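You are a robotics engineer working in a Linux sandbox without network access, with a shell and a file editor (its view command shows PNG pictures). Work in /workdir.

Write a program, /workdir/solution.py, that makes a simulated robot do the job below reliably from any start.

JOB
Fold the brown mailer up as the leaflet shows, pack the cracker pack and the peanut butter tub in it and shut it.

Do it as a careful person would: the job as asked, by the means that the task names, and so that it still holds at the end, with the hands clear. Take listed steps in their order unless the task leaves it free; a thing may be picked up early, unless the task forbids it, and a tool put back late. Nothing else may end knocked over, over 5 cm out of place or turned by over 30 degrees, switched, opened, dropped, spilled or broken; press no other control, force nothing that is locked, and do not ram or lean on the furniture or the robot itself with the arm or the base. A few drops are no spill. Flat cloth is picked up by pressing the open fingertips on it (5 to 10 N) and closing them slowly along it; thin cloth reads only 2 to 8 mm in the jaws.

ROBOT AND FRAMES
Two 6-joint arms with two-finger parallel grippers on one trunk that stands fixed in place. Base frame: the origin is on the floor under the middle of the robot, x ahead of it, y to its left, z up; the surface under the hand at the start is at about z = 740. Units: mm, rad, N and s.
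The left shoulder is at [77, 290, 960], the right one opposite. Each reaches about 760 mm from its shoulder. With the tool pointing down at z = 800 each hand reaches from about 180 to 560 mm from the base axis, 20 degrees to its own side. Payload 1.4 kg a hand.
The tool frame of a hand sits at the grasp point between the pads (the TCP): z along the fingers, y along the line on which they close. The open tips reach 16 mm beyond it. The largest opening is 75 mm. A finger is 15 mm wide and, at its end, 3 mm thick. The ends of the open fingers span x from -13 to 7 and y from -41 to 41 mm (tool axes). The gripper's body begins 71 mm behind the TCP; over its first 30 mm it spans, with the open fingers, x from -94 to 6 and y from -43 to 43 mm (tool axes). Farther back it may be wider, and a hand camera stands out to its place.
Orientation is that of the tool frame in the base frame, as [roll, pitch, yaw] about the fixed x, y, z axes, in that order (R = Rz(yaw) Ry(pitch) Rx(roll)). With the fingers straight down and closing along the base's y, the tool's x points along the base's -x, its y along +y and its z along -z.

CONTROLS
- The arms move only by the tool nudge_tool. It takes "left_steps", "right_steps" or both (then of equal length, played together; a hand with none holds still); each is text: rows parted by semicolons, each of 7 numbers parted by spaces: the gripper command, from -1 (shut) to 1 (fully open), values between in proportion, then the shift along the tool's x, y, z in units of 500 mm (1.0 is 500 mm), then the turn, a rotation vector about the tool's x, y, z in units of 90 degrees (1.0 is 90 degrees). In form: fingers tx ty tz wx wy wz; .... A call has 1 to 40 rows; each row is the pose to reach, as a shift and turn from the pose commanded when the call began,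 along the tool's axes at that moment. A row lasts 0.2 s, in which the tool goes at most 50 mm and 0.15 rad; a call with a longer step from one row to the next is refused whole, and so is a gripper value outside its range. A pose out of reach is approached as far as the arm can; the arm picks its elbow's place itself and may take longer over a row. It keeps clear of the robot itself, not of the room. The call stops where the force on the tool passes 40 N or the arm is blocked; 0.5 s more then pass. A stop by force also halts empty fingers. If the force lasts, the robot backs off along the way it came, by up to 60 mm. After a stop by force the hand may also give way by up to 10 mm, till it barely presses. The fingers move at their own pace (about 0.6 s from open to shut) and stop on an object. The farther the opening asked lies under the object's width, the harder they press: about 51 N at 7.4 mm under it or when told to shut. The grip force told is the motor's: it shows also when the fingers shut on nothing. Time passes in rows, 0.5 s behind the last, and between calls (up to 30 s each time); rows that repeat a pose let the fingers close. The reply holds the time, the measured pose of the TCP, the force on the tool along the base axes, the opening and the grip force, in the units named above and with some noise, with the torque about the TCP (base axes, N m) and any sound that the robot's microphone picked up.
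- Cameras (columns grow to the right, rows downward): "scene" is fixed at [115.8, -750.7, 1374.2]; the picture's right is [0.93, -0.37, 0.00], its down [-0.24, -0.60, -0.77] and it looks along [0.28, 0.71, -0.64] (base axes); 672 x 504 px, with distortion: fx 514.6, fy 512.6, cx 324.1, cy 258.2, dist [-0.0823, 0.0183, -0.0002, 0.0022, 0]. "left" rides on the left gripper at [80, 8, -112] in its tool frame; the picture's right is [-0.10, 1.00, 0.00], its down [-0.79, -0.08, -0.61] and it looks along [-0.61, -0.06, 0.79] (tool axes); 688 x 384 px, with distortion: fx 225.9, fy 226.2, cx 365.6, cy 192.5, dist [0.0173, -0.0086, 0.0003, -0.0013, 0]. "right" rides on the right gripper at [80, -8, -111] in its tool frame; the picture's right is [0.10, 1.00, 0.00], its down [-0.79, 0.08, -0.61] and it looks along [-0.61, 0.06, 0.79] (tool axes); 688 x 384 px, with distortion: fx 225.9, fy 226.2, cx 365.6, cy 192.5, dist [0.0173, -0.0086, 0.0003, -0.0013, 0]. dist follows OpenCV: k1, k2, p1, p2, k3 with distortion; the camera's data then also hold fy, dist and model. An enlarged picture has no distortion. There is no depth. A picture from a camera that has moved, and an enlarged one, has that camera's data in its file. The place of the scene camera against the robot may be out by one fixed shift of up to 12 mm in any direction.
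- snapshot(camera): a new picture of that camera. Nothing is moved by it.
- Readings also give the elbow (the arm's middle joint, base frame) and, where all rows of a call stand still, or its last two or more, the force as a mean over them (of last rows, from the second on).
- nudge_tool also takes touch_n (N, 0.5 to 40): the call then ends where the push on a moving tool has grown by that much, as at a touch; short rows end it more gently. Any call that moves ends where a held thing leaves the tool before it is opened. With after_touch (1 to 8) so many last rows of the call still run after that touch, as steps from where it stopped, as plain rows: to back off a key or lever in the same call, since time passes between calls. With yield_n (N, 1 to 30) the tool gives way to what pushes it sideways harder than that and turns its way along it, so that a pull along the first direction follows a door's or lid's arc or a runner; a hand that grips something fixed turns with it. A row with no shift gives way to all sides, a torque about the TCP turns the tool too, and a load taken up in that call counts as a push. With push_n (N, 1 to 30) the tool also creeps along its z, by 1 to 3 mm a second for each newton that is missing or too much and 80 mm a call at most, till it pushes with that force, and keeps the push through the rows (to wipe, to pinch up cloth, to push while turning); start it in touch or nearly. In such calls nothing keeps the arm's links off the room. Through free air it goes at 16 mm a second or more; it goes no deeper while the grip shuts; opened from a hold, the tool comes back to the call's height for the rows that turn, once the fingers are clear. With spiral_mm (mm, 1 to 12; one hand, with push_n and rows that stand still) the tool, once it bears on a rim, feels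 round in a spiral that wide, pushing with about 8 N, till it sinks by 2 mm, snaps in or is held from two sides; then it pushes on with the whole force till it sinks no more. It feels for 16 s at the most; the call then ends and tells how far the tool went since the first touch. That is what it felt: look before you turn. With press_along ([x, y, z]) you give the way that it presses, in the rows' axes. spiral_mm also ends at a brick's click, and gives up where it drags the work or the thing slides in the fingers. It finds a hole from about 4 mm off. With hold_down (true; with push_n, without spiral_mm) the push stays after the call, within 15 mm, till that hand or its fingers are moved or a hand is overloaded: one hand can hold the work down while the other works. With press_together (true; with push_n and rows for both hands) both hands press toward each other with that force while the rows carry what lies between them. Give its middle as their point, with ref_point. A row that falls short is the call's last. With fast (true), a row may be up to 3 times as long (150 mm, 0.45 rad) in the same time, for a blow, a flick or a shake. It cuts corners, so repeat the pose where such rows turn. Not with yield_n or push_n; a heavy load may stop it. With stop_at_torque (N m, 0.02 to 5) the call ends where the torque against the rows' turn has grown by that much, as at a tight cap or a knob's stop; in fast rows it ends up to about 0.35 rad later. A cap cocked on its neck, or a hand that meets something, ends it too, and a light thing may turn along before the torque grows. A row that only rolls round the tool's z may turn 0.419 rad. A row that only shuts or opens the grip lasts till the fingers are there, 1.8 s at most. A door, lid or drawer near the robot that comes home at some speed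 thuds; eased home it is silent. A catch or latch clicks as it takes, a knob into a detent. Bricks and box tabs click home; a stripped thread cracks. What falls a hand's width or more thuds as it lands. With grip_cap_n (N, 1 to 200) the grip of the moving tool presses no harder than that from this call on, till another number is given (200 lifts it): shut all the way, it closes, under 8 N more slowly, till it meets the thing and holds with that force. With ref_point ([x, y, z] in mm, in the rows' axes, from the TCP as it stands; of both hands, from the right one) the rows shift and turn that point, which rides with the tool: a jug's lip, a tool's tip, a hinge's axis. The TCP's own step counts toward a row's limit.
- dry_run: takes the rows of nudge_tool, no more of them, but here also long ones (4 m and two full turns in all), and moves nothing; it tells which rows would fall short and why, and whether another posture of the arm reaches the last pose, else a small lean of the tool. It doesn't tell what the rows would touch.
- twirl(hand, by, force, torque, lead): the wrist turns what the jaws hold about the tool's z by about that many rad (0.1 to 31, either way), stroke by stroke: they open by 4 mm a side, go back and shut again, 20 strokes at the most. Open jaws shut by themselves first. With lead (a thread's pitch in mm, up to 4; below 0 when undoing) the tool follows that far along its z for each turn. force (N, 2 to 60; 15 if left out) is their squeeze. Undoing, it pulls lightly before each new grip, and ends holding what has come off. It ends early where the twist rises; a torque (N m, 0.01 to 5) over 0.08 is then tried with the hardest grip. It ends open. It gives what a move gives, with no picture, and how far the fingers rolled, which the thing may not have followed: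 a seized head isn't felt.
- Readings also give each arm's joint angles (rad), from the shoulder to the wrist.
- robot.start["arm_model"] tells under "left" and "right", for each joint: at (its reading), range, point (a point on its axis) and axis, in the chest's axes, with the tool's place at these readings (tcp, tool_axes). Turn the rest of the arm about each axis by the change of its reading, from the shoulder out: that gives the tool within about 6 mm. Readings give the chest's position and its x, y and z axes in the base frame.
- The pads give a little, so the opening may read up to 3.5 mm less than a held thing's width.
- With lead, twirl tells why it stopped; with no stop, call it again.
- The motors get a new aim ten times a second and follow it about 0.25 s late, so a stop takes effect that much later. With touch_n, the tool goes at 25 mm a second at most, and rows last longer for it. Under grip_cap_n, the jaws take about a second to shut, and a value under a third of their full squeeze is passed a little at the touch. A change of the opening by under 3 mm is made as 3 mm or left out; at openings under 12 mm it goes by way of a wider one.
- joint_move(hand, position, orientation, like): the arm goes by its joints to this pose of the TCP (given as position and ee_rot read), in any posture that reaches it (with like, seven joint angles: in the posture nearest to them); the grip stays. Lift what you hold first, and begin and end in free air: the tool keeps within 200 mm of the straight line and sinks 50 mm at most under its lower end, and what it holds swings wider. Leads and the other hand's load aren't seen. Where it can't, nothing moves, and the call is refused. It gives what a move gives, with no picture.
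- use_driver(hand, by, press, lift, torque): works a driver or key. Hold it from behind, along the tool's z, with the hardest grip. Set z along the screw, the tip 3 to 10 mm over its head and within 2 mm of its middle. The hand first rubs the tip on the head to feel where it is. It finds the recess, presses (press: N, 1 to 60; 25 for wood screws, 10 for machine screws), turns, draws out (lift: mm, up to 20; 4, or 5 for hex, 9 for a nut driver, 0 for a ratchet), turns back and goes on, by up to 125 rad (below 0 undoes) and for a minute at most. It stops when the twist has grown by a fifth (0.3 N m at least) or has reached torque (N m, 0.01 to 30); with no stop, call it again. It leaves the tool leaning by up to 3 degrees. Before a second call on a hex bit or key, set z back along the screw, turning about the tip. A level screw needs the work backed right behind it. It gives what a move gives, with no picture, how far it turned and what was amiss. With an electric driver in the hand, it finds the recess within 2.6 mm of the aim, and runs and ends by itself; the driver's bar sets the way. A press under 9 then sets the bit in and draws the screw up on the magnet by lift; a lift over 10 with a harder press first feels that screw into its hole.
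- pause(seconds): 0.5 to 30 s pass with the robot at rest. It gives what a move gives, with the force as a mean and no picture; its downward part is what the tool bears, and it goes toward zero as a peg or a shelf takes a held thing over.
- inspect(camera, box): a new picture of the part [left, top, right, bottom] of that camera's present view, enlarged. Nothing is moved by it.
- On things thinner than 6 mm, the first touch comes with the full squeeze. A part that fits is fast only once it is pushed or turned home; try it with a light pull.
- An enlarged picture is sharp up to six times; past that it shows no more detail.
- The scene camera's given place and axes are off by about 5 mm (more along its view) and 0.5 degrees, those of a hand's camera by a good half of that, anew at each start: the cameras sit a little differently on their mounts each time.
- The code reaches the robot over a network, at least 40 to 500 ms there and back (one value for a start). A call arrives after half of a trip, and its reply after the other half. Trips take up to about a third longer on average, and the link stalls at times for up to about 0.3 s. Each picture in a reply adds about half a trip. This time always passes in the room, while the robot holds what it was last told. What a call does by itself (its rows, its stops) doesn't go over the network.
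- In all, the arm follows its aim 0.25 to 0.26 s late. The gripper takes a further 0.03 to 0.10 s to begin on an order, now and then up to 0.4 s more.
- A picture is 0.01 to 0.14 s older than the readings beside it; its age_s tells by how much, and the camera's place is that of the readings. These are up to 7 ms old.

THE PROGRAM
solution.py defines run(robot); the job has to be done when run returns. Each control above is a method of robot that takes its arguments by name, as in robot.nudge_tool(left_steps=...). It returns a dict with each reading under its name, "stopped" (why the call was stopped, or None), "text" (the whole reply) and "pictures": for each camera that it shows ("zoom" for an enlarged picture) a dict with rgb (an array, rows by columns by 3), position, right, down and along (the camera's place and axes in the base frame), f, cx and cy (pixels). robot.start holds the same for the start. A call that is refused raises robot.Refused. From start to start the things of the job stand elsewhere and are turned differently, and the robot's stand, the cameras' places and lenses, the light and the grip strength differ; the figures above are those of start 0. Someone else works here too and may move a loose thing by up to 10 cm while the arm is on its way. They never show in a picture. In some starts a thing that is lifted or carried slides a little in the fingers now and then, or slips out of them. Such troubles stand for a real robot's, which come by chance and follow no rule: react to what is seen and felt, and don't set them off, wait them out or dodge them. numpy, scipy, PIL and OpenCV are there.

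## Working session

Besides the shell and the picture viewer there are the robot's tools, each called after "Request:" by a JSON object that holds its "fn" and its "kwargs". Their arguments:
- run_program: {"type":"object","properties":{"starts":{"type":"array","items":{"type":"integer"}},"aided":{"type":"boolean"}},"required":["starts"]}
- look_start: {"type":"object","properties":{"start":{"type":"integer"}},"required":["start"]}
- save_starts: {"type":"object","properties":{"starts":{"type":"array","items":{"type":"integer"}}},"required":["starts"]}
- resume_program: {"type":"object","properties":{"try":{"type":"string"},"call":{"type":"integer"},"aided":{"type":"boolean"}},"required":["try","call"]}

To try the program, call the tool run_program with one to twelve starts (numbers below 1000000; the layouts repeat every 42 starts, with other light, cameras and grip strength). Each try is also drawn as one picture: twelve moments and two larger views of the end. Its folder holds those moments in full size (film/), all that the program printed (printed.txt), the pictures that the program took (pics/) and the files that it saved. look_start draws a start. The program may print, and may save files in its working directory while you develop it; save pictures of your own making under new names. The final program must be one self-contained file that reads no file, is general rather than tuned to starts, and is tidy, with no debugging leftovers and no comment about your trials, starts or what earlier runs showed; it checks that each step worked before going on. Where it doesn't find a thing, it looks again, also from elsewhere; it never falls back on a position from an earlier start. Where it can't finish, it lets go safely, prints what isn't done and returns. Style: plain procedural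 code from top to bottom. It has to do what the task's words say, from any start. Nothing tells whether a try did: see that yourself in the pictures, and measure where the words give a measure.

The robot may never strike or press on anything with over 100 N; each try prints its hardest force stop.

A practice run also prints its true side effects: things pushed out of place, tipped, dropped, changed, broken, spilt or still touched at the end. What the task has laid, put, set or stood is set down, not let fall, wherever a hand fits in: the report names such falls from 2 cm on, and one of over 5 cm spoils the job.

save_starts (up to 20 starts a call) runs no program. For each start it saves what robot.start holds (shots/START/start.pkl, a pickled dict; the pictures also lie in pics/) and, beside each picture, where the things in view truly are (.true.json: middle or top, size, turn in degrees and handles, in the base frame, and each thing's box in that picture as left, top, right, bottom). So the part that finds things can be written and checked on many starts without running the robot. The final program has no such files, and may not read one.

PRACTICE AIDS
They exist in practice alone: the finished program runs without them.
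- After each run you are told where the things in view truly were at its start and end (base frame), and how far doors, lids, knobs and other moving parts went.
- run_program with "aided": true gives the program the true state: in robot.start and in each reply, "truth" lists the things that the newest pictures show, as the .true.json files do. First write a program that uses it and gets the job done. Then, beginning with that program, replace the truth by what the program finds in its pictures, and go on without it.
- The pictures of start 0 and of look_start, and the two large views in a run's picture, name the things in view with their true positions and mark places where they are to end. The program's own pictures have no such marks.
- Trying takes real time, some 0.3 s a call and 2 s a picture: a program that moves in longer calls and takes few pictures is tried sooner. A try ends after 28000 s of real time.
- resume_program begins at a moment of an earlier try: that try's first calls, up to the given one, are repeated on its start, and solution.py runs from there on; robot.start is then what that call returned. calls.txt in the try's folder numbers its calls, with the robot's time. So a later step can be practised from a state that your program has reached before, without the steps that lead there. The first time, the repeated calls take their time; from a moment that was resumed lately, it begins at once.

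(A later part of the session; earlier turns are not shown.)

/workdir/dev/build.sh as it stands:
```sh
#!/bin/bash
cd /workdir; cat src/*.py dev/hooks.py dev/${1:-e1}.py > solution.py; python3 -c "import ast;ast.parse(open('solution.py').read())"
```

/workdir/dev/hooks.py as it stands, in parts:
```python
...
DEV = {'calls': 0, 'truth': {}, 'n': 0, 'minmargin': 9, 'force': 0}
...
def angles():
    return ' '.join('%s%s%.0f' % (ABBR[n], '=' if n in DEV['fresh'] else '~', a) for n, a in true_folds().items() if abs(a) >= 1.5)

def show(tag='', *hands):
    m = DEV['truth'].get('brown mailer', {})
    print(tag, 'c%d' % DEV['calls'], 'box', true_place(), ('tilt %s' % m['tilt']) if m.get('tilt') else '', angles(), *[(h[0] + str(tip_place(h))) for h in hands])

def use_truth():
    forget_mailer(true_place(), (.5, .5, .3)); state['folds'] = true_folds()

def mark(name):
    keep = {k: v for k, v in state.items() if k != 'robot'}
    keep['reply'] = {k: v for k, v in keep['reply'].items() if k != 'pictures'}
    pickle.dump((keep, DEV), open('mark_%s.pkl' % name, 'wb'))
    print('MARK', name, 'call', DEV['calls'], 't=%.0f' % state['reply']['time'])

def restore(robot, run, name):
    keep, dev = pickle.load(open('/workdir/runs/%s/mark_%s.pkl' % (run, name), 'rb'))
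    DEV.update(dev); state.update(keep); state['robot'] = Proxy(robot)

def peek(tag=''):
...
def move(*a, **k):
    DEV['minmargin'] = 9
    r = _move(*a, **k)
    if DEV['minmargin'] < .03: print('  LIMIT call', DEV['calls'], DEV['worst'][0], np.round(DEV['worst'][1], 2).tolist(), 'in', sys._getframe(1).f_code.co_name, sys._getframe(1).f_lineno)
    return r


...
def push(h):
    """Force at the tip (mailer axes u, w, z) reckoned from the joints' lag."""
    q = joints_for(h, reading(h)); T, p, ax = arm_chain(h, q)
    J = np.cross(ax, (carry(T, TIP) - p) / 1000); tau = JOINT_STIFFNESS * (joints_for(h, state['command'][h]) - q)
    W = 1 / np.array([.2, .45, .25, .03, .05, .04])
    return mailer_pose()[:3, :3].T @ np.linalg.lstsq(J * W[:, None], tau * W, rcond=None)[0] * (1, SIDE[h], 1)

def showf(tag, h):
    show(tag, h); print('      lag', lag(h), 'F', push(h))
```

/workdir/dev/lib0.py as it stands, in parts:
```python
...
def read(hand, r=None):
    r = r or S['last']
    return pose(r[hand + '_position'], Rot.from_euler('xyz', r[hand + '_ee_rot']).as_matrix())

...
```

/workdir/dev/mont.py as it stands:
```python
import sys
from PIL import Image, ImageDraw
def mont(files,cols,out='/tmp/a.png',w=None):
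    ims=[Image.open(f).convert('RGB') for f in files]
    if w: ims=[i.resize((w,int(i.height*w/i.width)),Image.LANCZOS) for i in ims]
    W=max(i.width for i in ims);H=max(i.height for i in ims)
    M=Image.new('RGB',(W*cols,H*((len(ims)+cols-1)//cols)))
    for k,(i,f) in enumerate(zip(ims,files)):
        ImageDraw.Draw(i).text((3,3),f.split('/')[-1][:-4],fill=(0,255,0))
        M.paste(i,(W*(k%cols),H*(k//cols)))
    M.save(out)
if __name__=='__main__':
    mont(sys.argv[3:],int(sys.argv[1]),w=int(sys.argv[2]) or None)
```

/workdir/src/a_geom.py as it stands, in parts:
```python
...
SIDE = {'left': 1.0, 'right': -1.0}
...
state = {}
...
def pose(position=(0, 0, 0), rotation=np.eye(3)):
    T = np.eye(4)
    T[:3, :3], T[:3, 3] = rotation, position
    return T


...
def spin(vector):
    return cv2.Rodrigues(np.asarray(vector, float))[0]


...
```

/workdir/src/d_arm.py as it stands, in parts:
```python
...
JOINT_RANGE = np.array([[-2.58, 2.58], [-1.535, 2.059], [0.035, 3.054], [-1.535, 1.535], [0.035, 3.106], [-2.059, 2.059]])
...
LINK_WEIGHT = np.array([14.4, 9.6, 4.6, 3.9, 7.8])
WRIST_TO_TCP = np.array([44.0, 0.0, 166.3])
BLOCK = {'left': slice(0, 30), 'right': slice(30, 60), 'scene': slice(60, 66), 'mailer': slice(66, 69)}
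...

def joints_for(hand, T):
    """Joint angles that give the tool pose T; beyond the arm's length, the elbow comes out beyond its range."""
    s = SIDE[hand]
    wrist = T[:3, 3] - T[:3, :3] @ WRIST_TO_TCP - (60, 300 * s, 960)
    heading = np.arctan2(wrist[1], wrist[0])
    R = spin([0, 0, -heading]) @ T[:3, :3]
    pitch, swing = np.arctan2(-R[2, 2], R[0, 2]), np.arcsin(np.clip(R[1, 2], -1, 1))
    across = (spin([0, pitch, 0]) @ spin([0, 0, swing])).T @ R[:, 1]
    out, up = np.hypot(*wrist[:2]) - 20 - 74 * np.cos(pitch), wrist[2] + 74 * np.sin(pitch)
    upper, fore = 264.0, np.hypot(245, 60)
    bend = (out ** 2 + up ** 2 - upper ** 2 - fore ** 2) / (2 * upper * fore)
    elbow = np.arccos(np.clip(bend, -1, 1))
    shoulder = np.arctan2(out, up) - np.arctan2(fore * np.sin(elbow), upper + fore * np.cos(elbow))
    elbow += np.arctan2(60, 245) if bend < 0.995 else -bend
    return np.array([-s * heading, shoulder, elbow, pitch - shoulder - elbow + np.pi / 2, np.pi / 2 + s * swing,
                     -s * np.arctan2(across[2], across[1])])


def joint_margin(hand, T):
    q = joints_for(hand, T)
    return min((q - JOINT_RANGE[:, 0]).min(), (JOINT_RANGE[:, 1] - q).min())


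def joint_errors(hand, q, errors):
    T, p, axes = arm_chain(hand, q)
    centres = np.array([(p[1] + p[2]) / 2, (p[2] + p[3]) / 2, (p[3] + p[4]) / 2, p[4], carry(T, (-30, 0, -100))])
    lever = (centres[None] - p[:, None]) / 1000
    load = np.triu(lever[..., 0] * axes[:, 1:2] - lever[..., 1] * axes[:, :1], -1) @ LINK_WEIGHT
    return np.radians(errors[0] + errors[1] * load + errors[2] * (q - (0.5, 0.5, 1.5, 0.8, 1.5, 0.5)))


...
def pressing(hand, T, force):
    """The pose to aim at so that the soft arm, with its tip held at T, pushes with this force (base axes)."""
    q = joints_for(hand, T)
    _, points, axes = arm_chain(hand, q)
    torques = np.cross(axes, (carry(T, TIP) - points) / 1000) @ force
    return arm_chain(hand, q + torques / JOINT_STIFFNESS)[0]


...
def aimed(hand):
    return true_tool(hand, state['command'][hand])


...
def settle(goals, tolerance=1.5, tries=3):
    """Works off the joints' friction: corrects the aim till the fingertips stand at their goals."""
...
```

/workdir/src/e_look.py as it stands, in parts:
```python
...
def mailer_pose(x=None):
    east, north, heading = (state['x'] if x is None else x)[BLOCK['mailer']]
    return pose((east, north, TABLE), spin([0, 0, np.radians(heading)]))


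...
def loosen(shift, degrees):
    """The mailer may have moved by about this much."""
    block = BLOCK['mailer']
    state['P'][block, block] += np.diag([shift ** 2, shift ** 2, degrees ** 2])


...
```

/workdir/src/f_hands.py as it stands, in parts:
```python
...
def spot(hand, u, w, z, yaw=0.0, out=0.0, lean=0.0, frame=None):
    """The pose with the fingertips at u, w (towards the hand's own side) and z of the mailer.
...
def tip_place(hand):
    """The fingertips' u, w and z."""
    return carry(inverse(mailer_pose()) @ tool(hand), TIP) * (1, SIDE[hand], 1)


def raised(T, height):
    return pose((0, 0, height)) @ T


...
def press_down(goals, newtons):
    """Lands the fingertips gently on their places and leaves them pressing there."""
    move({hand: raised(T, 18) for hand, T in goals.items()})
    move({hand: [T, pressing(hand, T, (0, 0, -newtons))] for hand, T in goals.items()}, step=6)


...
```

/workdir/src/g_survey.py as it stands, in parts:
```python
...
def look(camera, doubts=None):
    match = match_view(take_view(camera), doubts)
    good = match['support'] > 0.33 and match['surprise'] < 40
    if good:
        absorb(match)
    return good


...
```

Request:
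{"fn": "resume_program", "kwargs": {"try": "014_start16", "call": 25}}

```text
start 16: the program ran to its end; ended at 54 s after 15 calls; force stops 0; side effects: taster lid is still touched; taster right dust is still touched; picture: runs/023_start16/film.png
truly, at the start (base frame, mm): brown mailer middle [317.0, -63.0, 741.0], turned -121.0 degrees; cracker pack middle [428.0, -468.0, 749.0], turned 176.0 degrees; brown mailer inside top [321.0, -65.0, 743.0], turned -121.0 degrees; peanut butter tub middle [460.0, 274.0, 752.0], turned -111.0 degrees; brown mailer left front ear middle [302.0, 104.0, 741.0], turned to -0.0 degrees (shut 90.0, open 0.0); brown mailer left outer wall middle [392.0, 60.0, 741.0], turned to 0.0 degrees (shut 90.0, open 0.0); brown mailer left wall top middle [411.0, 92.0, 741.0], turned to 0.0 degrees (shut 90.0, open 0.0); brown mailer left inner wall middle [431.0, 124.0, 741.0], turned to 0.0 degrees (shut 90.0, open 0.0); brown mailer front wall middle [231.0, -10.0, 741.0], turned to 0.0 degrees (shut 90.0, open 0.0); brown mailer right outer wall middle [243.0, -185.0, 741.0], turned to 0.0 degrees (shut 90.0, open 0.0); brown mailer right back ear middle [333.0, -230.0, 741.0], turned to 0.0 degrees (shut 90.0, open 0.0); brown mailer left back ear middle [473.0, 1.0, 741.0], turned to 0.0 degrees (shut 90.0, open 0.0); brown mailer right wall top middle [223.0, -217.0, 741.0], turned to 0.0 degrees (shut 90.0, open 0.0); brown mailer right inner wall middle [204.0, -249.0, 741.0], turned to 0.0 degrees (shut 90.0, open 0.0); brown mailer right front ear middle [162.0, -126.0, 741.0], turned to -0.0 degrees (shut 90.0, open 0.0); brown mailer back wall middle [404.0, -115.0, 741.0], turned to -0.0 degrees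 (shut 90.0, open 0.0)
truly, at the end (base frame, mm): brown mailer middle [332.0, -42.0, 742.0], turned -97.0 degrees; cracker pack middle [428.0, -468.0, 749.0], turned 176.0 degrees; brown mailer inside top [336.0, -42.0, 743.0], turned -97.0 degrees; peanut butter tub middle [460.0, 274.0, 752.0], turned -111.0 degrees; brown mailer right lid wing middle [517.0, -190.0, 742.0], turned to 0.1 degrees (shut 90.0, open 0.0); brown mailer lid middle [531.0, -67.0, 741.0], turned to 0.0 degrees (shut 90.0, open 0.0); brown mailer left lid wing middle [548.0, 54.0, 742.0], turned to 0.1 degrees (shut 90.0, open 0.0); brown mailer right back ear middle [414.0, -189.0, 742.0], turned to 0.1 degrees (shut 90.0, open 0.0); brown mailer back wall middle [433.0, -55.0, 741.0], turned to -0.0 degrees (shut 90.0, open 0.0); brown mailer tuck flap middle [626.0, -80.0, 741.0], turned to 0.1 degrees (shut 90.0, open 0.0); brown mailer left back ear middle [449.0, 79.0, 742.0], turned to 0.1 degrees (shut 90.0, open 0.0); brown mailer right outer wall middle [314.0, -184.0, 742.0], turned to 0.0 degrees (shut 90.0, open 0.0); brown mailer right wall top middle [309.0, -221.0, 742.0], turned to 0.1 degrees (shut 90.0, open 0.0); brown mailer right inner wall middle [305.0, -258.0, 742.0], turned to 0.0 degrees (shut 90.0, open 0.0); brown mailer left inner wall middle [360.0, 174.0, 742.0], turned to -0.0 degrees (shut 90.0, open 0.0); brown mailer right front ear middle [216.0, -163.0, 742.0], turned to 0.0 degrees (shut 90.0, open 0.0)
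truly, parts that move: brown mailer left front ear turns from 90 (shut) to 0 (open) degrees: -0 at the start, -0 to -0 on the way, 0 at the end; brown mailer left outer wall turns from 90 (shut) to 0 (open) degrees: 0 at the start, 0 to 0 on the way, 0 at the end; brown mailer left wall top turns from 90 (shut) to 0 (open) degrees: 0 at the start, 0 to 0.3 on the way, 0.3 at the end; brown mailer left inner wall turns from 90 (shut) to 0 (open) degrees: 0 at the start, 0 to 0 on the way, -0 at the end; brown mailer front wall turns from 90 (shut) to 0 (open) degrees: 0 at the start, 0 to 0 on the way, 0 at the end; brown mailer right outer wall turns from 90 (shut) to 0 (open) degrees: 0 at the start, 0 to 0 on the way, 0 at the end; brown mailer right back ear turns from 90 (shut) to 0 (open) degrees: 0 at the start, 0 to 0.1 on the way, 0.1 at the end; brown mailer left back ear turns from 90 (shut) to 0 (open) degrees: 0 at the start, 0 to 0.1 on the way, 0.1 at the end
  look 27 right ok sup 0.57 surp 3 est-true [-4.2  3.7  0.8] 
  look 28 left ok sup 0.65 surp 8 est-true [-2.3  2.9  0.5] 
land c32 box [332. -42.  -7.]   r[204.7 169.4  -0.8]
      lag [-2.7 -0.1 -8.4] F [-0.  -0.1 -2.3]
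edge 2 c33 box [332. -42.  -7.]   r[204.9 163.1  -0.9]
      lag [ -1.7 -16.3  -7.5] F [ 0.  -2.6 -2.7]
edge 4 c34 box [332. -42.  -7.]   r[205.2 154.3  -1. ]
      lag [ -1.2 -20.2  -6. ] F [ 0.1 -3.4 -3.3]
edge 6 c35 box [332. -42.  -7.]   r[205.3 153.4   0. ]
      lag [ -0.7 -31.9  -5.4] F [ 0.1 -5.3 -2.3]
edge 8 c36 box [332. -42.  -7.]   r[205.1 152.6  -0.2]
      lag [ -0.1 -43.6  -3.2] F [ 0.1 -7.2 -2. ]
edge 10 c37 box [332. -42.  -7.]   r[205.1 151.9  -0.3]
      lag [  0.1 -55.5  -0.8] F [ 0.2 -9.1 -2.8]
PEEK  c40 box [332. -42.  -7.]  
MARK edge call 40 t=53
```

```bash
cd /workdir; ls runs/023_start16/pics runs/023_start16/*.jpg; python3 dev/mont.py 2 600 runs/023_start16/fit_027.jpg runs/023_start16/pics/*zoom.png
```

```text
runs/023_start16/fit_027.jpg
runs/023_start16/fit_028.jpg

runs/023_start16/pics:
032_right.json
032_right.png
034_right.json
034_right.png
035_left.json
035_left.png
047_zoom.json
047_zoom.png
048_scene.json
048_scene.png
049_zoom.json
049_zoom.png
```

View /tmp/a.png

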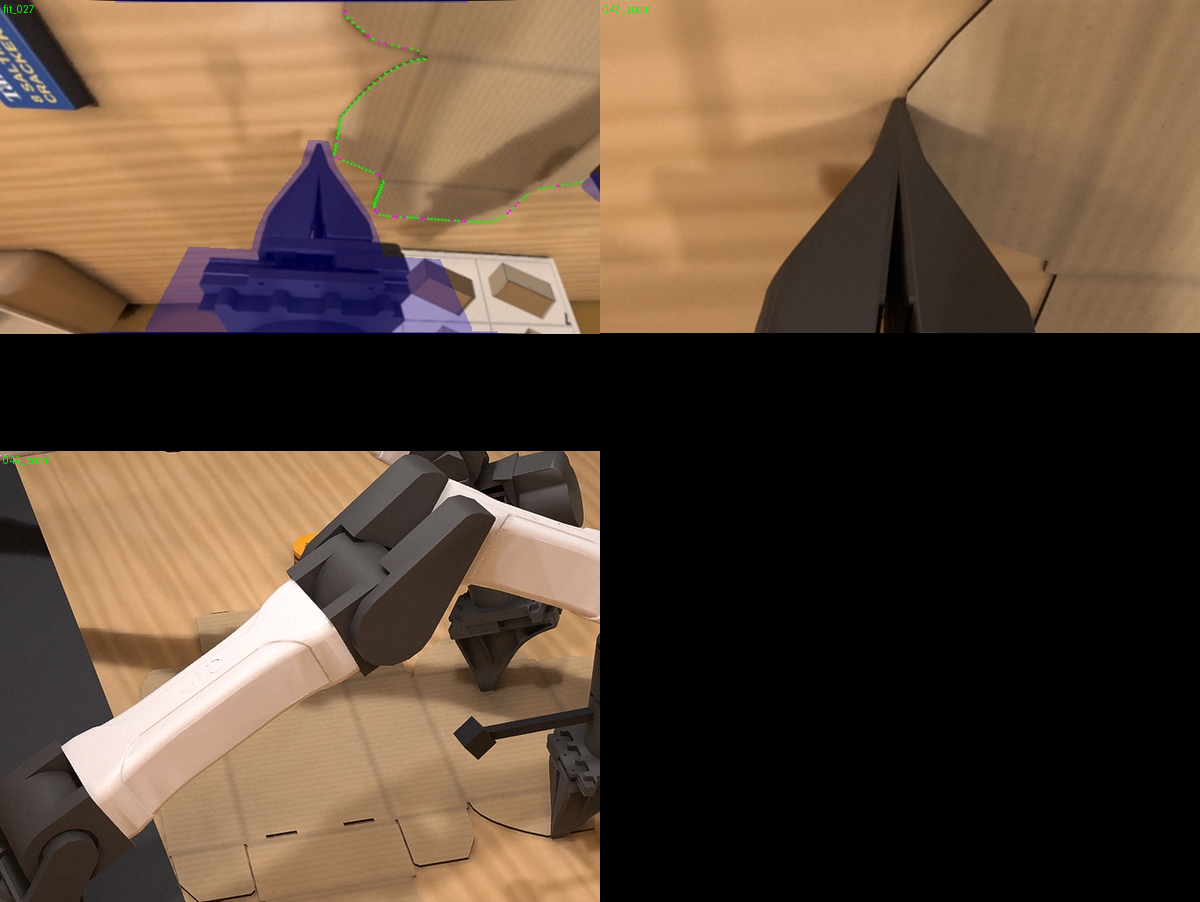

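```bash
cd /workdir; cat > dev/e1.py <<'E'

def run(robot):
    restore(robot,'023_start16','edge')
    h='right'
    H=spot('left',205,50,3,30,15,15)
    def P(w,z,out,inward=0,down=0,u=205,yaw=0):
        return pressing(h,spot(h,u,w,z,yaw,out),mailer_pose()[:3,:3]@(0,-SIDE[h]*inward,-down))
    w0=tip_place(h)[1]
    E=lambda a,f=7: P(w0-59+59*np.cos(np.radians(a)),59*np.sin(np.radians(a)),0,f*np.cos(np.radians(a)),f*np.sin(np.radians(a)))
    move({h:[E(a) for a in (0,10,20)]},step=6); showf('up',h)
    move({h:[E(a) for a in (30,40)]},step=6); showf('up',h)
    H2=spot('left',20,0,3,60,25,15)
    move({h:[E(40,0),P(170,50,0),P(180,15,55)],'left':[H,raised(H,25),raised(H2,25)]},step=15); show('rel',h)
    press_down({'left':H2},14)
    mark('wing')
    for w in (165,140,120,100,80):
        move({h:[P(w,4,55,u=200)]},step=8); showf('in %d'%w,h)
    def arc(a,r,w=78,out=55,yaw=0):
        a=np.radians(a); return spot(h,66.5+r*np.cos(a)+6*np.sin(a),w,1.5+r*np.sin(a)-4*np.cos(a),yaw,out)
    for a,r in ((10,130),(20,120),(35,105),(50,90),(70,75),(90,62)):
        move({h:arc(a,r)},step=8); showf('arc %d'%a,h)
    mark('b90')
E
dev/build.sh
```

```text
(no output)
```

Request:
{"fn": "resume_program", "kwargs": {"try": "023_start16", "call": 40, "aided": true}}

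```text
start 16: the program ran to its end; ended at 80 s after 16 calls; force stops 0; side effects: taster is still touched; picture: runs/024_start16/film.png
truly, at the start (base frame, mm): brown mailer middle [317.0, -63.0, 741.0], turned -121.0 degrees; cracker pack middle [428.0, -468.0, 749.0], turned 176.0 degrees; brown mailer inside top [321.0, -65.0, 743.0], turned -121.0 degrees; peanut butter tub middle [460.0, 274.0, 752.0], turned -111.0 degrees; brown mailer left front ear middle [302.0, 104.0, 741.0], turned to -0.0 degrees (shut 90.0, open 0.0); brown mailer left outer wall middle [392.0, 60.0, 741.0], turned to 0.0 degrees (shut 90.0, open 0.0); brown mailer left wall top middle [411.0, 92.0, 741.0], turned to 0.0 degrees (shut 90.0, open 0.0); brown mailer left inner wall middle [431.0, 124.0, 741.0], turned to 0.0 degrees (shut 90.0, open 0.0); brown mailer front wall middle [231.0, -10.0, 741.0], turned to 0.0 degrees (shut 90.0, open 0.0); brown mailer right outer wall middle [243.0, -185.0, 741.0], turned to 0.0 degrees (shut 90.0, open 0.0); brown mailer right back ear middle [333.0, -230.0, 741.0], turned to 0.0 degrees (shut 90.0, open 0.0); brown mailer left back ear middle [473.0, 1.0, 741.0], turned to 0.0 degrees (shut 90.0, open 0.0); brown mailer right wall top middle [223.0, -217.0, 741.0], turned to 0.0 degrees (shut 90.0, open 0.0); brown mailer right inner wall middle [204.0, -249.0, 741.0], turned to 0.0 degrees (shut 90.0, open 0.0); brown mailer right front ear middle [162.0, -126.0, 741.0], turned to -0.0 degrees (shut 90.0, open 0.0); brown mailer back wall middle [404.0, -115.0, 741.0], turned to -0.0 degrees (shut 90.0, open 0.0)
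truly, at the end (base frame, mm): brown mailer middle [335.0, -36.0, 741.0], turned -90.0 degrees; cracker pack middle [428.0, -468.0, 749.0], turned 176.0 degrees; brown mailer inside top [339.0, -36.0, 743.0], turned -90.0 degrees; peanut butter tub middle [460.0, 274.0, 752.0], turned -111.0 degrees; brown mailer right back ear middle [434.0, -171.0, 742.0], turned to 0.1 degrees (shut 90.0, open 0.0); brown mailer back wall middle [436.0, -37.0, 742.0], turned to 0.2 degrees (shut 90.0, open 0.0); brown mailer right outer wall middle [334.0, -179.0, 741.0], turned to 0.0 degrees (shut 90.0, open 0.0); brown mailer right wall top middle [334.0, -217.0, 742.0], turned to 0.1 degrees (shut 90.0, open 0.0); brown mailer front wall middle [234.0, -36.0, 742.0], turned to 0.1 degrees (shut 90.0, open 0.0); brown mailer right inner wall middle [334.0, -254.0, 742.0], turned to 0.0 degrees (shut 90.0, open 0.0); brown mailer left outer wall middle [335.0, 107.0, 742.0], turned to 0.1 degrees (shut 90.0, open 0.0); brown mailer left back ear middle [435.0, 98.0, 742.0], turned to 0.1 degrees (shut 90.0, open 0.0); brown mailer right lid wing middle [536.0, -158.0, 752.0], turned to 23.6 degrees (shut 90.0, open 0.0); brown mailer right front ear middle [234.0, -171.0, 742.0], turned to 0.0 degrees (shut 90.0, open 0.0); brown mailer left front ear middle [235.0, 99.0, 742.0], turned to 0.0 degrees (shut 90.0, open 0.0); brown mailer left wall top middle [335.0, 145.0, 742.0], turned to 0.3 degrees (shut 90.0, open 0.0)
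truly, parts that move: brown mailer left front ear turns from 90 (shut) to 0 (open) degrees: -0 at the start, -0 to -0 on the way, 0 at the end; brown mailer left outer wall turns from 90 (shut) to 0 (open) degrees: 0 at the start, 0 to 0.1 on the way, 0.1 at the end; brown mailer left wall top turns from 90 (shut) to 0 (open) degrees: 0 at the start, 0 to 0.3 on the way, 0.3 at the end; brown mailer left inner wall turns from 90 (shut) to 0 (open) degrees: 0 at the start, 0 to 0 on the way, -0 at the end; brown mailer front wall turns from 90 (shut) to 0 (open) degrees: 0 at the start, 0 to 0.1 on the way, 0.1 at the end; brown mailer right outer wall turns from 90 (shut) to 0 (open) degrees: 0 at the start, 0 to 0 on the way, 0 at the end; brown mailer right back ear turns from 90 (shut) to 0 (open) degrees: 0 at the start, 0 to 0.1 on the way, 0.1 at the end; brown mailer left back ear turns from 90 (shut) to 0 (open) degrees: 0 at the start, 0 to 0.1 on the way, 0.1 at the end
up c41 box [332. -42.  -7.]  rw=7 r[205.2 152.    7.5]
      lag [  0.2 -44.3   9.7] F [-0.4 -6.8  3.2]
up c42 box [332. -42.  -7.]  rw=22 r[205.3 147.9  22.3]
      lag [ -1.5 -41.9   4.4] F [-0.5 -6.6  1.7]
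rel c43 box [332. -42.  -7.]  rw=5 r[204.7 180.7  15.5]
MARK wing call 45 t=66
in 165 c46 box [332. -42.  -7.]  rw=5 r[200.  170.1   2.1]
      lag [ 0.  -5.1  1.9] F [ 0.2 -1.7 -0.5]
in 140 c47 box [332. -42.  -7.]  rw=6 r[201.4 150.    2.4]
      lag [ -1.4 -10.    1.6] F [ 0.5 -3.6 -1.5]
in 120 c48 box [333. -41.  -6.]  rw=10 r[206.  140.3   2.5]
      lag [ -6.  -20.3   1.5] F [ 0.5 -7.1 -3. ]
in 100 c49 box [334. -39.  -4.]  rw=15 r[212.1 123.3   2.7]
      lag [-12.1 -23.3   1.3] F [-0.2 -7.7 -2.8]
in 80 c50 box [335. -37.  -1.]  rw=20 r[216.1 105.    2.7]
      lag [-16.1 -25.    1.3] F [-0.8 -7.9 -2.7]
arc 10 c51 box [335. -36.   0.]  rw=28 r[211.4  97.4  12.5]
      lag [-15.8 -19.4   7.6] F [-2.  -5.3 -1.1]
arc 20 c52 box [334. -36.   0.]  B=4 L=2 rw=43 r[192.1  90.   29. ]
      lag [-10.7 -12.    9.8] F [-1.6 -2.9  0.5]
arc 35 c53 box [335. -36.   0.]  rw=24 r[163.9  88.2  46.5]
      lag [ -7.9 -10.2  12. ] F [-1.5 -2.3  0.9]
arc 50 c54 box [335. -36.   0.]  rw=24 r[129.9  82.3  62.4]
      lag [-1.  -4.3  5.5] F [ 0.2 -1.4  0.6]
arc 70 c55 box [335. -36.   0.]  rw=24 r[100.   81.3  66. ]
      lag [-2.2 -3.3  4.6] F [ 0.2 -1.5  0.3]
arc 90 c56 box [335. -36.   0.]  rw=24 r[73.1 81.1 59.1]
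      lag [-0.6 -3.1  4.4] F [-0.3 -0.8  0.6]
MARK b90 call 56 t=80
```

```bash
cd /workdir; cat >> dev/hooks.py <<'E'

def brief(tag, h):
    print(tag, 'c%d' % DEV['calls'], angles(), 't%s' % DEV['truth'].get('brown mailer', {}).get('tilt'), 'tip', tip_place(h), 'F', push(h))
E
cat > dev/e1.py <<'E'

def run(robot):
    restore(robot,'024_start16','b90')
    h='right'
    move({h:[spot(h,100,100,90,0,20),spot(h,205,160,70,0,0)]}); loosen(8,6); look('right',{'right wing':20}); look('left')
    def P(w,z,out,inward=0,down=0,u=205,yaw=0):
        return pressing(h,spot(h,u,w,z,yaw,out),mailer_pose()[:3,:3]@(0,-SIDE[h]*inward,-down))
    move({h:P(140,40,0)}); brief('free',h)
    for z in (28,20,14,8,2,-4,-14,-4,2,8,14,20,28,40):
        move({h:P(142,z,0)},step=6); brief('z %d'%z,h)
    # front wall
    H=spot('left',20,0,3,60,25,15); H2=spot('left',10,70,3,10,35,0)
    move({'left':[H,raised(H,25),raised(H2,25)],h:[P(142,70,0),spot(h,-60,120,70,60,0),spot(h,-146,30,30,90,0)]},step=30)
    press_down({'left':H2},16); look('right')
    M=mailer_pose()[:3,:3]
    def Q(u,z,fu=0,fz=0): return pressing(h,spot(h,u,30,z,90,0),M@(fu,0,fz))
    move({h:Q(-147,15)}); move({h:[Q(-147,0,0,-3),Q(-134,0,8,-3)]},step=6); brief('edge',h)
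    u0=tip_place(h)[0]
    def E(a,f=7):
        c,s=np.cos(np.radians(a)),np.sin(np.radians(a)); return Q(u0+68-68*c,68*s,f*c,-f*s)
    for a in (0,10,20,30,40,50):
        move({h:E(a)},step=6); brief('up %d'%a,h)
    mark('f50')
    def A(a,r=55):
        c,s=np.cos(np.radians(a)),np.sin(np.radians(a)); return Q(-66.5-r*c-5*s,1.5+r*s-3*c)
    for a in (50,60,70,80,90,100,90,80,70,60,50,60,70,80,90,100):
        move({h:A(a)},step=6); brief('a %d'%a,h)
    mark('f100')
E
dev/build.sh
```

```text
(no output)
```

Request:
{"fn": "resume_program", "kwargs": {"try": "024_start16", "call": 56, "aided": true}}

```text
start 16: the program ran to its end; ended at 154 s after 48 calls; force stops 0; side effects: taster is still touched; picture: runs/025_start16/film.png
truly, at the start (base frame, mm): brown mailer middle [317.0, -63.0, 741.0], turned -121.0 degrees; cracker pack middle [428.0, -468.0, 749.0], turned 176.0 degrees; brown mailer inside top [321.0, -65.0, 743.0], turned -121.0 degrees; peanut butter tub middle [460.0, 274.0, 752.0], turned -111.0 degrees; brown mailer left front ear middle [302.0, 104.0, 741.0], turned to -0.0 degrees (shut 90.0, open 0.0); brown mailer left outer wall middle [392.0, 60.0, 741.0], turned to 0.0 degrees (shut 90.0, open 0.0); brown mailer left wall top middle [411.0, 92.0, 741.0], turned to 0.0 degrees (shut 90.0, open 0.0); brown mailer left inner wall middle [431.0, 124.0, 741.0], turned to 0.0 degrees (shut 90.0, open 0.0); brown mailer front wall middle [231.0, -10.0, 741.0], turned to 0.0 degrees (shut 90.0, open 0.0); brown mailer right outer wall middle [243.0, -185.0, 741.0], turned to 0.0 degrees (shut 90.0, open 0.0); brown mailer right back ear middle [333.0, -230.0, 741.0], turned to 0.0 degrees (shut 90.0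, open 0.0); brown mailer left back ear middle [473.0, 1.0, 741.0], turned to 0.0 degrees (shut 90.0, open 0.0); brown mailer right wall top middle [223.0, -217.0, 741.0], turned to 0.0 degrees (shut 90.0, open 0.0); brown mailer right inner wall middle [204.0, -249.0, 741.0], turned to 0.0 degrees (shut 90.0, open 0.0); brown mailer right front ear middle [162.0, -126.0, 741.0], turned to -0.0 degrees (shut 90.0, open 0.0); brown mailer back wall middle [404.0, -115.0, 741.0], turned to -0.0 degrees (shut 90.0, open 0.0)
truly, at the end (base frame, mm): brown mailer middle [334.0, -36.0, 741.0], turned -90.0 degrees; cracker pack middle [428.0, -468.0, 749.0], turned 176.0 degrees; brown mailer inside top [338.0, -36.0, 743.0], turned -90.0 degrees; peanut butter tub middle [460.0, 274.0, 752.0], turned -111.0 degrees; brown mailer left outer wall middle [335.0, 107.0, 742.0], turned to 0.1 degrees (shut 90.0, open 0.0); brown mailer front wall middle [234.0, -36.0, 742.0], turned to 0.1 degrees (shut 90.0, open 0.0); brown mailer left front ear middle [235.0, 99.0, 742.0], turned to 0.0 degrees (shut 90.0, open 0.0); brown mailer left back ear middle [435.0, 98.0, 742.0], turned to 0.0 degrees (shut 90.0, open 0.0); brown mailer right front ear middle [234.0, -171.0, 742.0], turned to 0.0 degrees (shut 90.0, open 0.0); brown mailer back wall middle [436.0, -37.0, 741.0], turned to 0.0 degrees (shut 90.0, open 0.0); brown mailer left inner wall middle [335.0, 182.0, 742.0], turned to -0.0 degrees (shut 90.0, open 0.0); brown mailer right outer wall middle [334.0, -179.0, 741.0], turned to -0.0 degrees (shut 90.0, open 0.0); brown mailer right wall top middle [334.0, -217.0, 742.0], turned to 0.1 degrees (shut 90.0, open 0.0); brown mailer right back ear middle [434.0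, -172.0, 742.0], turned to 0.0 degrees (shut 90.0, open 0.0); brown mailer left lid wing middle [536.0, 86.0, 742.0], turned to 0.1 degrees (shut 90.0, open 0.0); brown mailer right inner wall middle [334.0, -254.0, 742.0], turned to -0.0 degrees (shut 90.0, open 0.0)
truly, parts that move: brown mailer left front ear turns from 90 (shut) to 0 (open) degrees: -0 at the start, -0 to -0 on the way, 0 at the end; brown mailer left outer wall turns from 90 (shut) to 0 (open) degrees: 0 at the start, 0 to 0.1 on the way, 0.1 at the end; brown mailer left wall top turns from 90 (shut) to 0 (open) degrees: 0 at the start, 0 to 0.3 on the way, 0.3 at the end; brown mailer left inner wall turns from 90 (shut) to 0 (open) degrees: 0 at the start, 0 to 0 on the way, -0 at the end; brown mailer front wall turns from 90 (shut) to 0 (open) degrees: 0 at the start, 0 to 0.1 on the way, 0.1 at the end; brown mailer right outer wall turns from 90 (shut) to 0 (open) degrees: 0 at the start, 0 to 0 on the way, -0 at the end; brown mailer right back ear turns from 90 (shut) to 0 (open) degrees: 0 at the start, 0 to 0.1 on the way, 0 at the end; brown mailer left back ear turns from 90 (shut) to 0 (open) degrees: 0 at the start, 0 to 0.1 on the way, 0 at the end
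  t0 tip [205.3 142.7   2. ] F [ 0.1 -0.1 -0.6]
z -14 c68  t0 tip [205.1 141.6   1.5] F [ 0.6 -0.3 -6.8]
z -4 c69  t0 tip [204.7 143.    1.6] F [ 0.2 -0.1 -0.5]
z 2 c70 rw=3 t0 tip [205.2 141.8   5. ] F [0.  0.1 0.7]
z 8 c71 rw=8 t0 tip [205.9 142.    8.9] F [-0.1 -0.  -1. ]
z 14 c72 rw=9 t0 tip [203.2 142.6   9.6] F [0.1 0.1 3.4]
z 20 c74 rw~9 t0 tip [ 21.9 184.  243.1] F [ 0.  -0.   1.8]
z 28 c75 rw~9 t0 tip [  9.  187.  243.5] F [ 0.  -0.1  0.3]
z 40 c76 rw~9 t0 tip [  1.6 188.7 250.2] F [-0.2 -0.   1.1]
  REACH call 77 ['right hand out of reach, approached as far as the arm can: row 11 (row 11: the arm would meet the other arm; short by 6.0 mm and 0.035 rad)']
  look 80 right ok sup 0.43 surp 7 est-true [-6.2  3.7  1.4] 
  REACH call 81 ["right hand out of reach, approached as far as the arm can: row 5 (row 5: the arm would meet the robot's body; short by 7.0 mm and 0.035 rad)"]
  REACH call 82 ["right hand out of reach, approached as far as the arm can: row 1 (row 1: the arm would meet the robot's body; short by 6.0 mm and 0.017 rad)"]
edge c82 rw~9 t0 tip [-130.6   52.5   32.3] F [ 0. -0.  0.]
up 0 c83 rw~9 t0 tip [-92.4  14.7   6.8] F [0.1 0.1 0.5]
up 10 c84 rw~9 t0 tip [-92.8  16.5  13.7] F [-0.2  0.1  1.7]
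up 20 c85 rw~9 t0 tip [-91.7  17.6  23.5] F [-0.3  0.   1.7]
up 30 c86 rw~9 t0 tip [-89.8  19.1  31.7] F [-0.6  0.   2.1]
up 40 c87 rw~9 t0 tip [-86.6  20.2  39.4] F [-0.5  0.   1.5]
up 50 c88 rw~9 t0 tip [-83.5  21.7  45.2] F [-0.5  0.1  1.8]
MARK f50 call 88 t=138
a 50 c89 rw~9 t0 tip [-102.1   28.3   41.1] F [-0.6  0.1  1.1]
a 60 c90 rw~9 t0 tip [-97.5  29.8  45.4] F [-0.4 -0.   1.9]
a 70 c91 rw~9 t0 tip [-89.   29.   51.3] F [-0.2  0.1  0.8]
a 80 c92 rw~9 t0 tip [-79.2  29.1  54.8] F [-0.3  0.   0.7]
a 90 c93 rw~9 t0 tip [-70.3  28.3  55.6] F [-0.2  0.2  0.2]
a 100 c94 rw~9 t0 tip [-61.   27.5  55.4] F [-0.2  0.3  0. ]
a 90 c95 rw~9 t0 tip [-70.5  30.   54.7] F [-0.3 -0.1  0.7]
a 80 c96 rw~9 t0 tip [-79.   30.2  53.3] F [-0.4 -0.1  0.7]
a 70 c97 rw~9 t0 tip [-87.9  29.9  49.7] F [-0.5 -0.1  1.2]
a 60 c98 rw~9 t0 tip [-96.9  29.1  46.2] F [-0.3  0.   0.1]
a 50 c99 rw~9 t0 tip [-103.6   29.1   41. ] F [-0.4  0.   0.5]
a 60 c100 rw~9 t0 tip [-99.2  29.5  45.1] F [-0.1  0.1  1.3]
a 70 c101 rw~9 t0 tip [-90.7  30.   49.9] F [-0.2 -0.   2. ]
a 80 c102 rw~9 t0 tip [-81.7  29.   54.8] F [-0.2  0.1  2.2]
a 90 c103 rw~9 t0 tip [-71.3  28.3  56.6] F [-0.2  0.2  1.2]
a 100 c104 rw~9 t0 tip [-62.3  28.4  55.8] F [-0.1  0.2  1.1]
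MARK f100 call 104 t=154
```

```bash
cd /workdir; head -20 runs/025_start16/printed.txt; sed -n '70,76p' runs/025_start16/calls.txt | cut -c1-400
```

```text
  look 58 right ok sup 0.62 surp 2 est-true [-2.1  1.6  0.7] rw=23(24)
  look 59 left ok sup 0.59 surp 36 est-true [-7.9  2.3  1.5] 
free c60 rw~24 t0 tip [  0.7 188.6 251.8] F [-0.3 -0.2 -1. ]
z 28 c61 rw~24 t0 tip [  7.6 188.  245. ] F [ 0.2 -0.3 -0.8]
z 20 c62 rw~24 t0 tip [ 21.7 184.4 244.4] F [-0.  -0.1  1.2]
z 14 c64 rw=18 t0 tip [204.9 142.3  17.4] F [ 0.1 -0.1 -0.7]
z 8 c65 rw=14 t0 tip [205.9 142.3  14. ] F [ 0.1 -0.2 -2.2]
z 2 c66 rw=5 t0 tip [205.6 143.6   6.9] F [ 0.1 -0.2 -0.8]
z -4 c67  t0 tip [205.3 142.7   2. ] F [ 0.1 -0.1 -0.6]
z -14 c68  t0 tip [205.1 141.6   1.5] F [ 0.6 -0.3 -6.8]
z -4 c69  t0 tip [204.7 143.    1.6] F [ 0.2 -0.1 -0.5]
z 2 c70 rw=3 t0 tip [205.2 141.8   5. ] F [0.  0.1 0.7]
z 8 c71 rw=8 t0 tip [205.9 142.    8.9] F [-0.1 -0.  -1. ]
z 14 c72 rw=9 t0 tip [203.2 142.6   9.6] F [0.1 0.1 3.4]
z 20 c74 rw~9 t0 tip [ 21.9 184.  243.1] F [ 0.  -0.   1.8]
z 28 c75 rw~9 t0 tip [  9.  187.  243.5] F [ 0.  -0.1  0.3]
z 40 c76 rw~9 t0 tip [  1.6 188.7 250.2] F [-0.2 -0.   1.1]
  REACH call 77 ['right hand out of reach, approached as far as the arm can: row 11 (row 11: the arm would meet the other arm; short by 6.0 mm and 0.035 rad)']
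  look 80 right ok sup 0.43 surp 7 est-true [-6.2  3.7  1.4] 
  REACH call 81 ["right hand out of reach, approached as far as the arm can: row 5 (row 5: the arm would meet the robot's body; short by 7.0 mm and 0.035 rad)"]
70 104.5 s nudge_tool
71 105.4 s nudge_tool
72 106.4 s nudge_tool
73 115.0 s nudge_tool
74 117.5 s nudge_tool
75 118.7 s nudge_tool
76 119.9 s nudge_tool
```

```bash
cd /workdir
python3 - <<'E'
s=open('/workdir/src/d_arm.py').read()
old=s[s.index("def joints_for"):s.index("def joint_errors")]
new='''def joints_for(hand, T):
    """Joint angles that give the tool pose T, or come as near as the arm's length allows."""
    s = SIDE[hand]
    wrist = T[:3, 3] - T[:3, :3] @ WRIST_TO_TCP - (60, 300 * s, 960)
    heading = np.arctan2(wrist[1], wrist[0])
    R = spin([0, 0, -heading]) @ T[:3, :3]
    pitch, swing = np.arctan2(-R[2, 2], R[0, 2]), np.arcsin(np.clip(R[1, 2], -1, 1))
    across = (spin([0, pitch, 0]) @ spin([0, 0, swing])).T @ R[:, 1]
    out, up = np.hypot(*wrist[:2]) - 20 - 74 * np.cos(pitch), wrist[2] + 74 * np.sin(pitch)
    upper, fore = 264.0, np.hypot(245, 60)
    elbow = np.arccos(np.clip((out ** 2 + up ** 2 - upper ** 2 - fore ** 2) / (2 * upper * fore), -1, 0.99))
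    shoulder = np.arctan2(out, up) - np.arctan2(fore * np.sin(elbow), upper + fore * np.cos(elbow))
    elbow += np.arctan2(60, 245)
    return np.array([-s * heading, shoulder, elbow, pitch - shoulder - elbow + np.pi / 2, np.pi / 2 + s * swing,
                     -s * np.arctan2(across[2], across[1])])


def joint_margin(hand, T):
    q = joints_for(hand, T)
    return min((q - JOINT_RANGE[:, 0]).min(), (JOINT_RANGE[:, 1] - q).min(), q[2] - STRAIGHT_ELBOW)


'''
s=s.replace(old,new).replace("WRIST_TO_TCP = ","STRAIGHT_ELBOW = 0.45\nWRIST_TO_TCP = ",1)
open('/workdir/src/d_arm.py','w').write(s)
E
cat > dev/e1.py <<'E'

def pushing(h, T, force):
    return pressing(h, T, mailer_pose()[:3, :3] @ (np.array(force) * (1, SIDE[h], 1)))

def run(robot):
    restore(robot,'014_start16','flat')
    h='right'
    H=spot('left',95,40,3,10,35,0)
    move({'left':raised(H,50),'right':spot('right',95,185,50,0,0)})
    look('right')
    press_down({'left':H},18)
    def P(w,z,inward=0,down=0): return pushing(h,spot(h,95,w,z),(0,-inward,-down))
    move({h:P(178,15)})
    move({h:[P(178,0,0,3),P(166,0,7,3)]},step=6); brief('edge',h)
    w0=tip_place(h)[1]
    def E(a,r,f):
        c,s=np.cos(np.radians(a)),np.sin(np.radians(a)); return P(w0-61.5+r*c,r*s,f*c,f*s)
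    for part in ([(0,61,7),(10,61,7),(20,61,7)],[(30,61,7),(40,61,6)],[(50,61,5),(60,58,4)],[(70,52,2.5),(80,48,1)],[(95,45,0),(110,45,0)],[(125,45,0),(140,45,0),(155,45,0)]):
        move({h:[E(*a) for a in part]},step=6); brief('up',h)
    move({h:[P(58,6,0,0),P(58,6,0,4)]},step=6); brief('flat',h)
    H2=spot('left',-10,30,3,30,30,10)
    move({h:[P(58,6),P(62,40),P(75,80)]},step=15); brief('rel',h)
    move({'left':[H,raised(H,25),raised(H2,25)]},step=25); press_down({'left':H2},12)
    G=lambda a,lean,r=58,b=42: spot(h,66.5+r*np.cos(np.radians(a+b)),103,1.5+r*np.sin(np.radians(a+b)),0,0,lean)
    move({h:raised(G(0,0),45)},grip=36); look(h,{'right back ear':60}); 
    mark('ear')
    move({h:G(0,0)},step=15); settle({h:G(0,0)}); brief('straddle',h)
    move({h:[aimed(h)]*5},grip=0,grip_cap_n=15); brief('pinch',h); print(state['reply']['right_opening'])
    for a in (15,30,50,70,90,100):
        move({h:G(a,a/2)},step=6); brief('a %d'%a,h)
    peek()
    mark('b90')
    move({h:[aimed(h)]*4},grip=40); brief('open',h)
    move({h:pose(-60*aimed(h)[:3,2])@aimed(h)},step=15); brief('away',h)
    state['robot'].pause(seconds=10); brief('later',h)
E
dev/build.sh
```

```text
(no output)
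```

Request:
{"fn": "resume_program", "kwargs": {"try": "014_start16", "call": 25, "aided": true}}

```text
start 16: the program ran to its end; ended at 96 s after 34 calls; force stops 0; side effects: taster is still touched; picture: runs/026_start16/film.png
truly, at the start (base frame, mm): brown mailer middle [317.0, -63.0, 741.0], turned -121.0 degrees; cracker pack middle [428.0, -468.0, 749.0], turned 176.0 degrees; brown mailer inside top [321.0, -65.0, 743.0], turned -121.0 degrees; peanut butter tub middle [460.0, 274.0, 752.0], turned -111.0 degrees; brown mailer left front ear middle [302.0, 104.0, 741.0], turned to -0.0 degrees (shut 90.0, open 0.0); brown mailer left outer wall middle [392.0, 60.0, 741.0], turned to 0.0 degrees (shut 90.0, open 0.0); brown mailer left wall top middle [411.0, 92.0, 741.0], turned to 0.0 degrees (shut 90.0, open 0.0); brown mailer left inner wall middle [431.0, 124.0, 741.0], turned to 0.0 degrees (shut 90.0, open 0.0); brown mailer front wall middle [231.0, -10.0, 741.0], turned to 0.0 degrees (shut 90.0, open 0.0); brown mailer right outer wall middle [243.0, -185.0, 741.0], turned to 0.0 degrees (shut 90.0, open 0.0); brown mailer right back ear middle [333.0, -230.0, 741.0], turned to 0.0 degrees (shut 90.0, open 0.0); brown mailer left back ear middle [473.0, 1.0, 741.0], turned to 0.0 degrees (shut 90.0, open 0.0); brown mailer right wall top middle [223.0, -217.0, 741.0], turned to 0.0 degrees (shut 90.0, open 0.0); brown mailer right inner wall middle [204.0, -249.0, 741.0], turned to 0.0 degrees (shut 90.0, open 0.0); brown mailer right front ear middle [162.0, -126.0, 741.0], turned to -0.0 degrees (shut 90.0, open 0.0); brown mailer back wall middle [404.0, -115.0, 741.0], turned to -0.0 degrees (shut 90.0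, open 0.0)
truly, at the end (base frame, mm): brown mailer middle [321.0, -45.0, 741.0], turned -103.0 degrees; cracker pack middle [428.0, -468.0, 749.0], turned 176.0 degrees; brown mailer inside top [325.0, -46.0, 743.0], turned -103.0 degrees; peanut butter tub middle [460.0, 274.0, 752.0], turned -111.0 degrees; brown mailer right back ear middle [388.0, -168.0, 778.0], turned to 90.9 degrees (shut 90.0, open 0.0); brown mailer right outer wall middle [290.0, -185.0, 741.0], turned to 0.0 degrees (shut 90.0, open 0.0); brown mailer front wall middle [223.0, -23.0, 742.0], turned to 0.7 degrees (shut 90.0, open 0.0); brown mailer right wall top middle [281.0, -222.0, 742.0], turned to 0.1 degrees (shut 90.0, open 0.0); brown mailer left outer wall middle [353.0, 94.0, 742.0], turned to 0.0 degrees (shut 90.0, open 0.0); brown mailer back wall middle [419.0, -67.0, 749.0], turned to 12.8 degrees (shut 90.0, open 0.0); brown mailer left front ear middle [254.0, 108.0, 742.0], turned to 0.0 degrees (shut 90.0, open 0.0); brown mailer right inner wall middle [273.0, -258.0, 742.0], turned to -0.0 degrees (shut 90.0, open 0.0); brown mailer right front ear middle [194.0, -155.0, 742.0], turned to 0.0 degrees (shut 90.0, open 0.0); brown mailer left wall top middle [361.0, 131.0, 742.0], turned to 0.3 degrees (shut 90.0, open 0.0); brown mailer left back ear middle [447.0, 64.0, 749.0], turned to 0.0 degrees (shut 90.0, open 0.0); brown mailer right lid wing middle [488.0, -209.0, 769.0], turned to 0.0 degrees (shut 90.0, open 0.0)
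truly, parts that move: brown mailer left front ear turns from 90 (shut) to 0 (open) degrees: -0 at the start, -0 to -0 on the way, 0 at the end; brown mailer left outer wall turns from 90 (shut) to 0 (open) degrees: 0 at the start, 0 to 0 on the way, 0 at the end; brown mailer left wall top turns from 90 (shut) to 0 (open) degrees: 0 at the start, 0 to 0.3 on the way, 0.3 at the end; brown mailer left inner wall turns from 90 (shut) to 0 (open) degrees: 0 at the start, 0 to 0 on the way, -0 at the end; brown mailer front wall turns from 90 (shut) to 0 (open) degrees: 0 at the start, 0 to 0.7 on the way, 0.7 at the end; brown mailer right outer wall turns from 90 (shut) to 0 (open) degrees: 0 at the start, 0 to 0 on the way, 0 at the end; brown mailer right back ear turns from 90 (shut) to 0 (open) degrees: 0 at the start, 0 to 172 on the way, 90.9 at the end; brown mailer left back ear turns from 90 (shut) to 0 (open) degrees: 0 at the start, 0 to 0 on the way, 0 at the end
  look 27 right ok sup 0.59 surp 2 est-true [-4.4  3.7  0.8] 
edge c31  t0 tip [ 93.1 164.6  -0.5] F [ 0.4 -6.6 -3.4]
up c32 rbe=13 t0 tip [ 93.  163.   13.8] F [ 0.2 -6.8  0.2]
up c33 rbe=30 t0 tip [ 93.  157.2  30.5] F [ 0.  -5.6  0.3]
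up c34 rbe=46 t0 tip [ 92.9 147.5  43.6] F [-0.2 -4.4 -0. ]
up c35 rbe=63 t0 tip [ 92.6 132.8  54.7] F [-0.1 -4.  -3.6]
up c36 rbe=103 t0 tip [92.1 95.1 47.1] F [ 0.2 -1.5 -2.4]
up c37 rbe=153 t0 tip [93.7 69.2 20.7] F [-0.  -1.1  0.2]
flat c38 rbe=172 t0 tip [94.  64.7  7.9] F [-0.1 -1.1 -5.7]
rel c39 rbe=92 t0 tip [95.8 76.2 76.4] F [-0.1 -0.3  0. ]
  look 44 right ok sup 0.42 surp 0 est-true [-4.4  3.6  0.8] rbe=-15(91)
MARK ear call 44 t=68
straddle c47 rbe=91 t0 tip [109.1 103.6  39.8] F [-0.2 -0.6 -1. ]
pinch c48 rbe=91 t0 tip [107.7 102.5  38.6] F [-0.1 -0.3 -0.4]
2.7
a 15 c49 B=8 rbe=90 t0 tip [102.2 103.6  44.7] F [-0.9  0.2  2.7]
a 30 c50 B=15 rbe=91 t0 tip [ 89.2 107.6  49.4] F [-1.5 -0.4  3.6]
a 50 c51 B=25 rbe=92 t1 tip [ 71.9 111.3  55.4] F [-3.4 -0.9  5.7]
a 70 c52 B=37 rbe=91 t0 tip [ 55.2 113.8  56.4] F [-4.8 -1.7  5. ]
a 90 c53 B=48 rbe=91 t0 tip [ 44.3 112.4  57.4] F [-3.8 -2.7 -0. ]
a 100 c54 B=52 rbe=92 t0 tip [ 40.5 111.7  57. ] F [-3.  -3.3 -2.6]
PEEK  c56 box [321. -45. -13.]  B=52 rbe=92
MARK b90 call 56 t=83
open c57 B=13 rbe=91 t0 tip [ 24.8 103.   40.8] F [-1.1 -0.2  0. ]
  REACH call 58 ["right hand out of reach, approached as far as the arm can: row 1 (row 1: the arm would meet the robot's body; short by 16.0 mm and 0.0 rad)"]
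away c58 B=13 rbe=91 t0 tip [ 24.8 103.   40.8] F [ 0. -0.  0.]
later c59 B=13 rbe=91 t0 tip [ 24.8 103.   40.8] F [ 0. -0.  0.]
```

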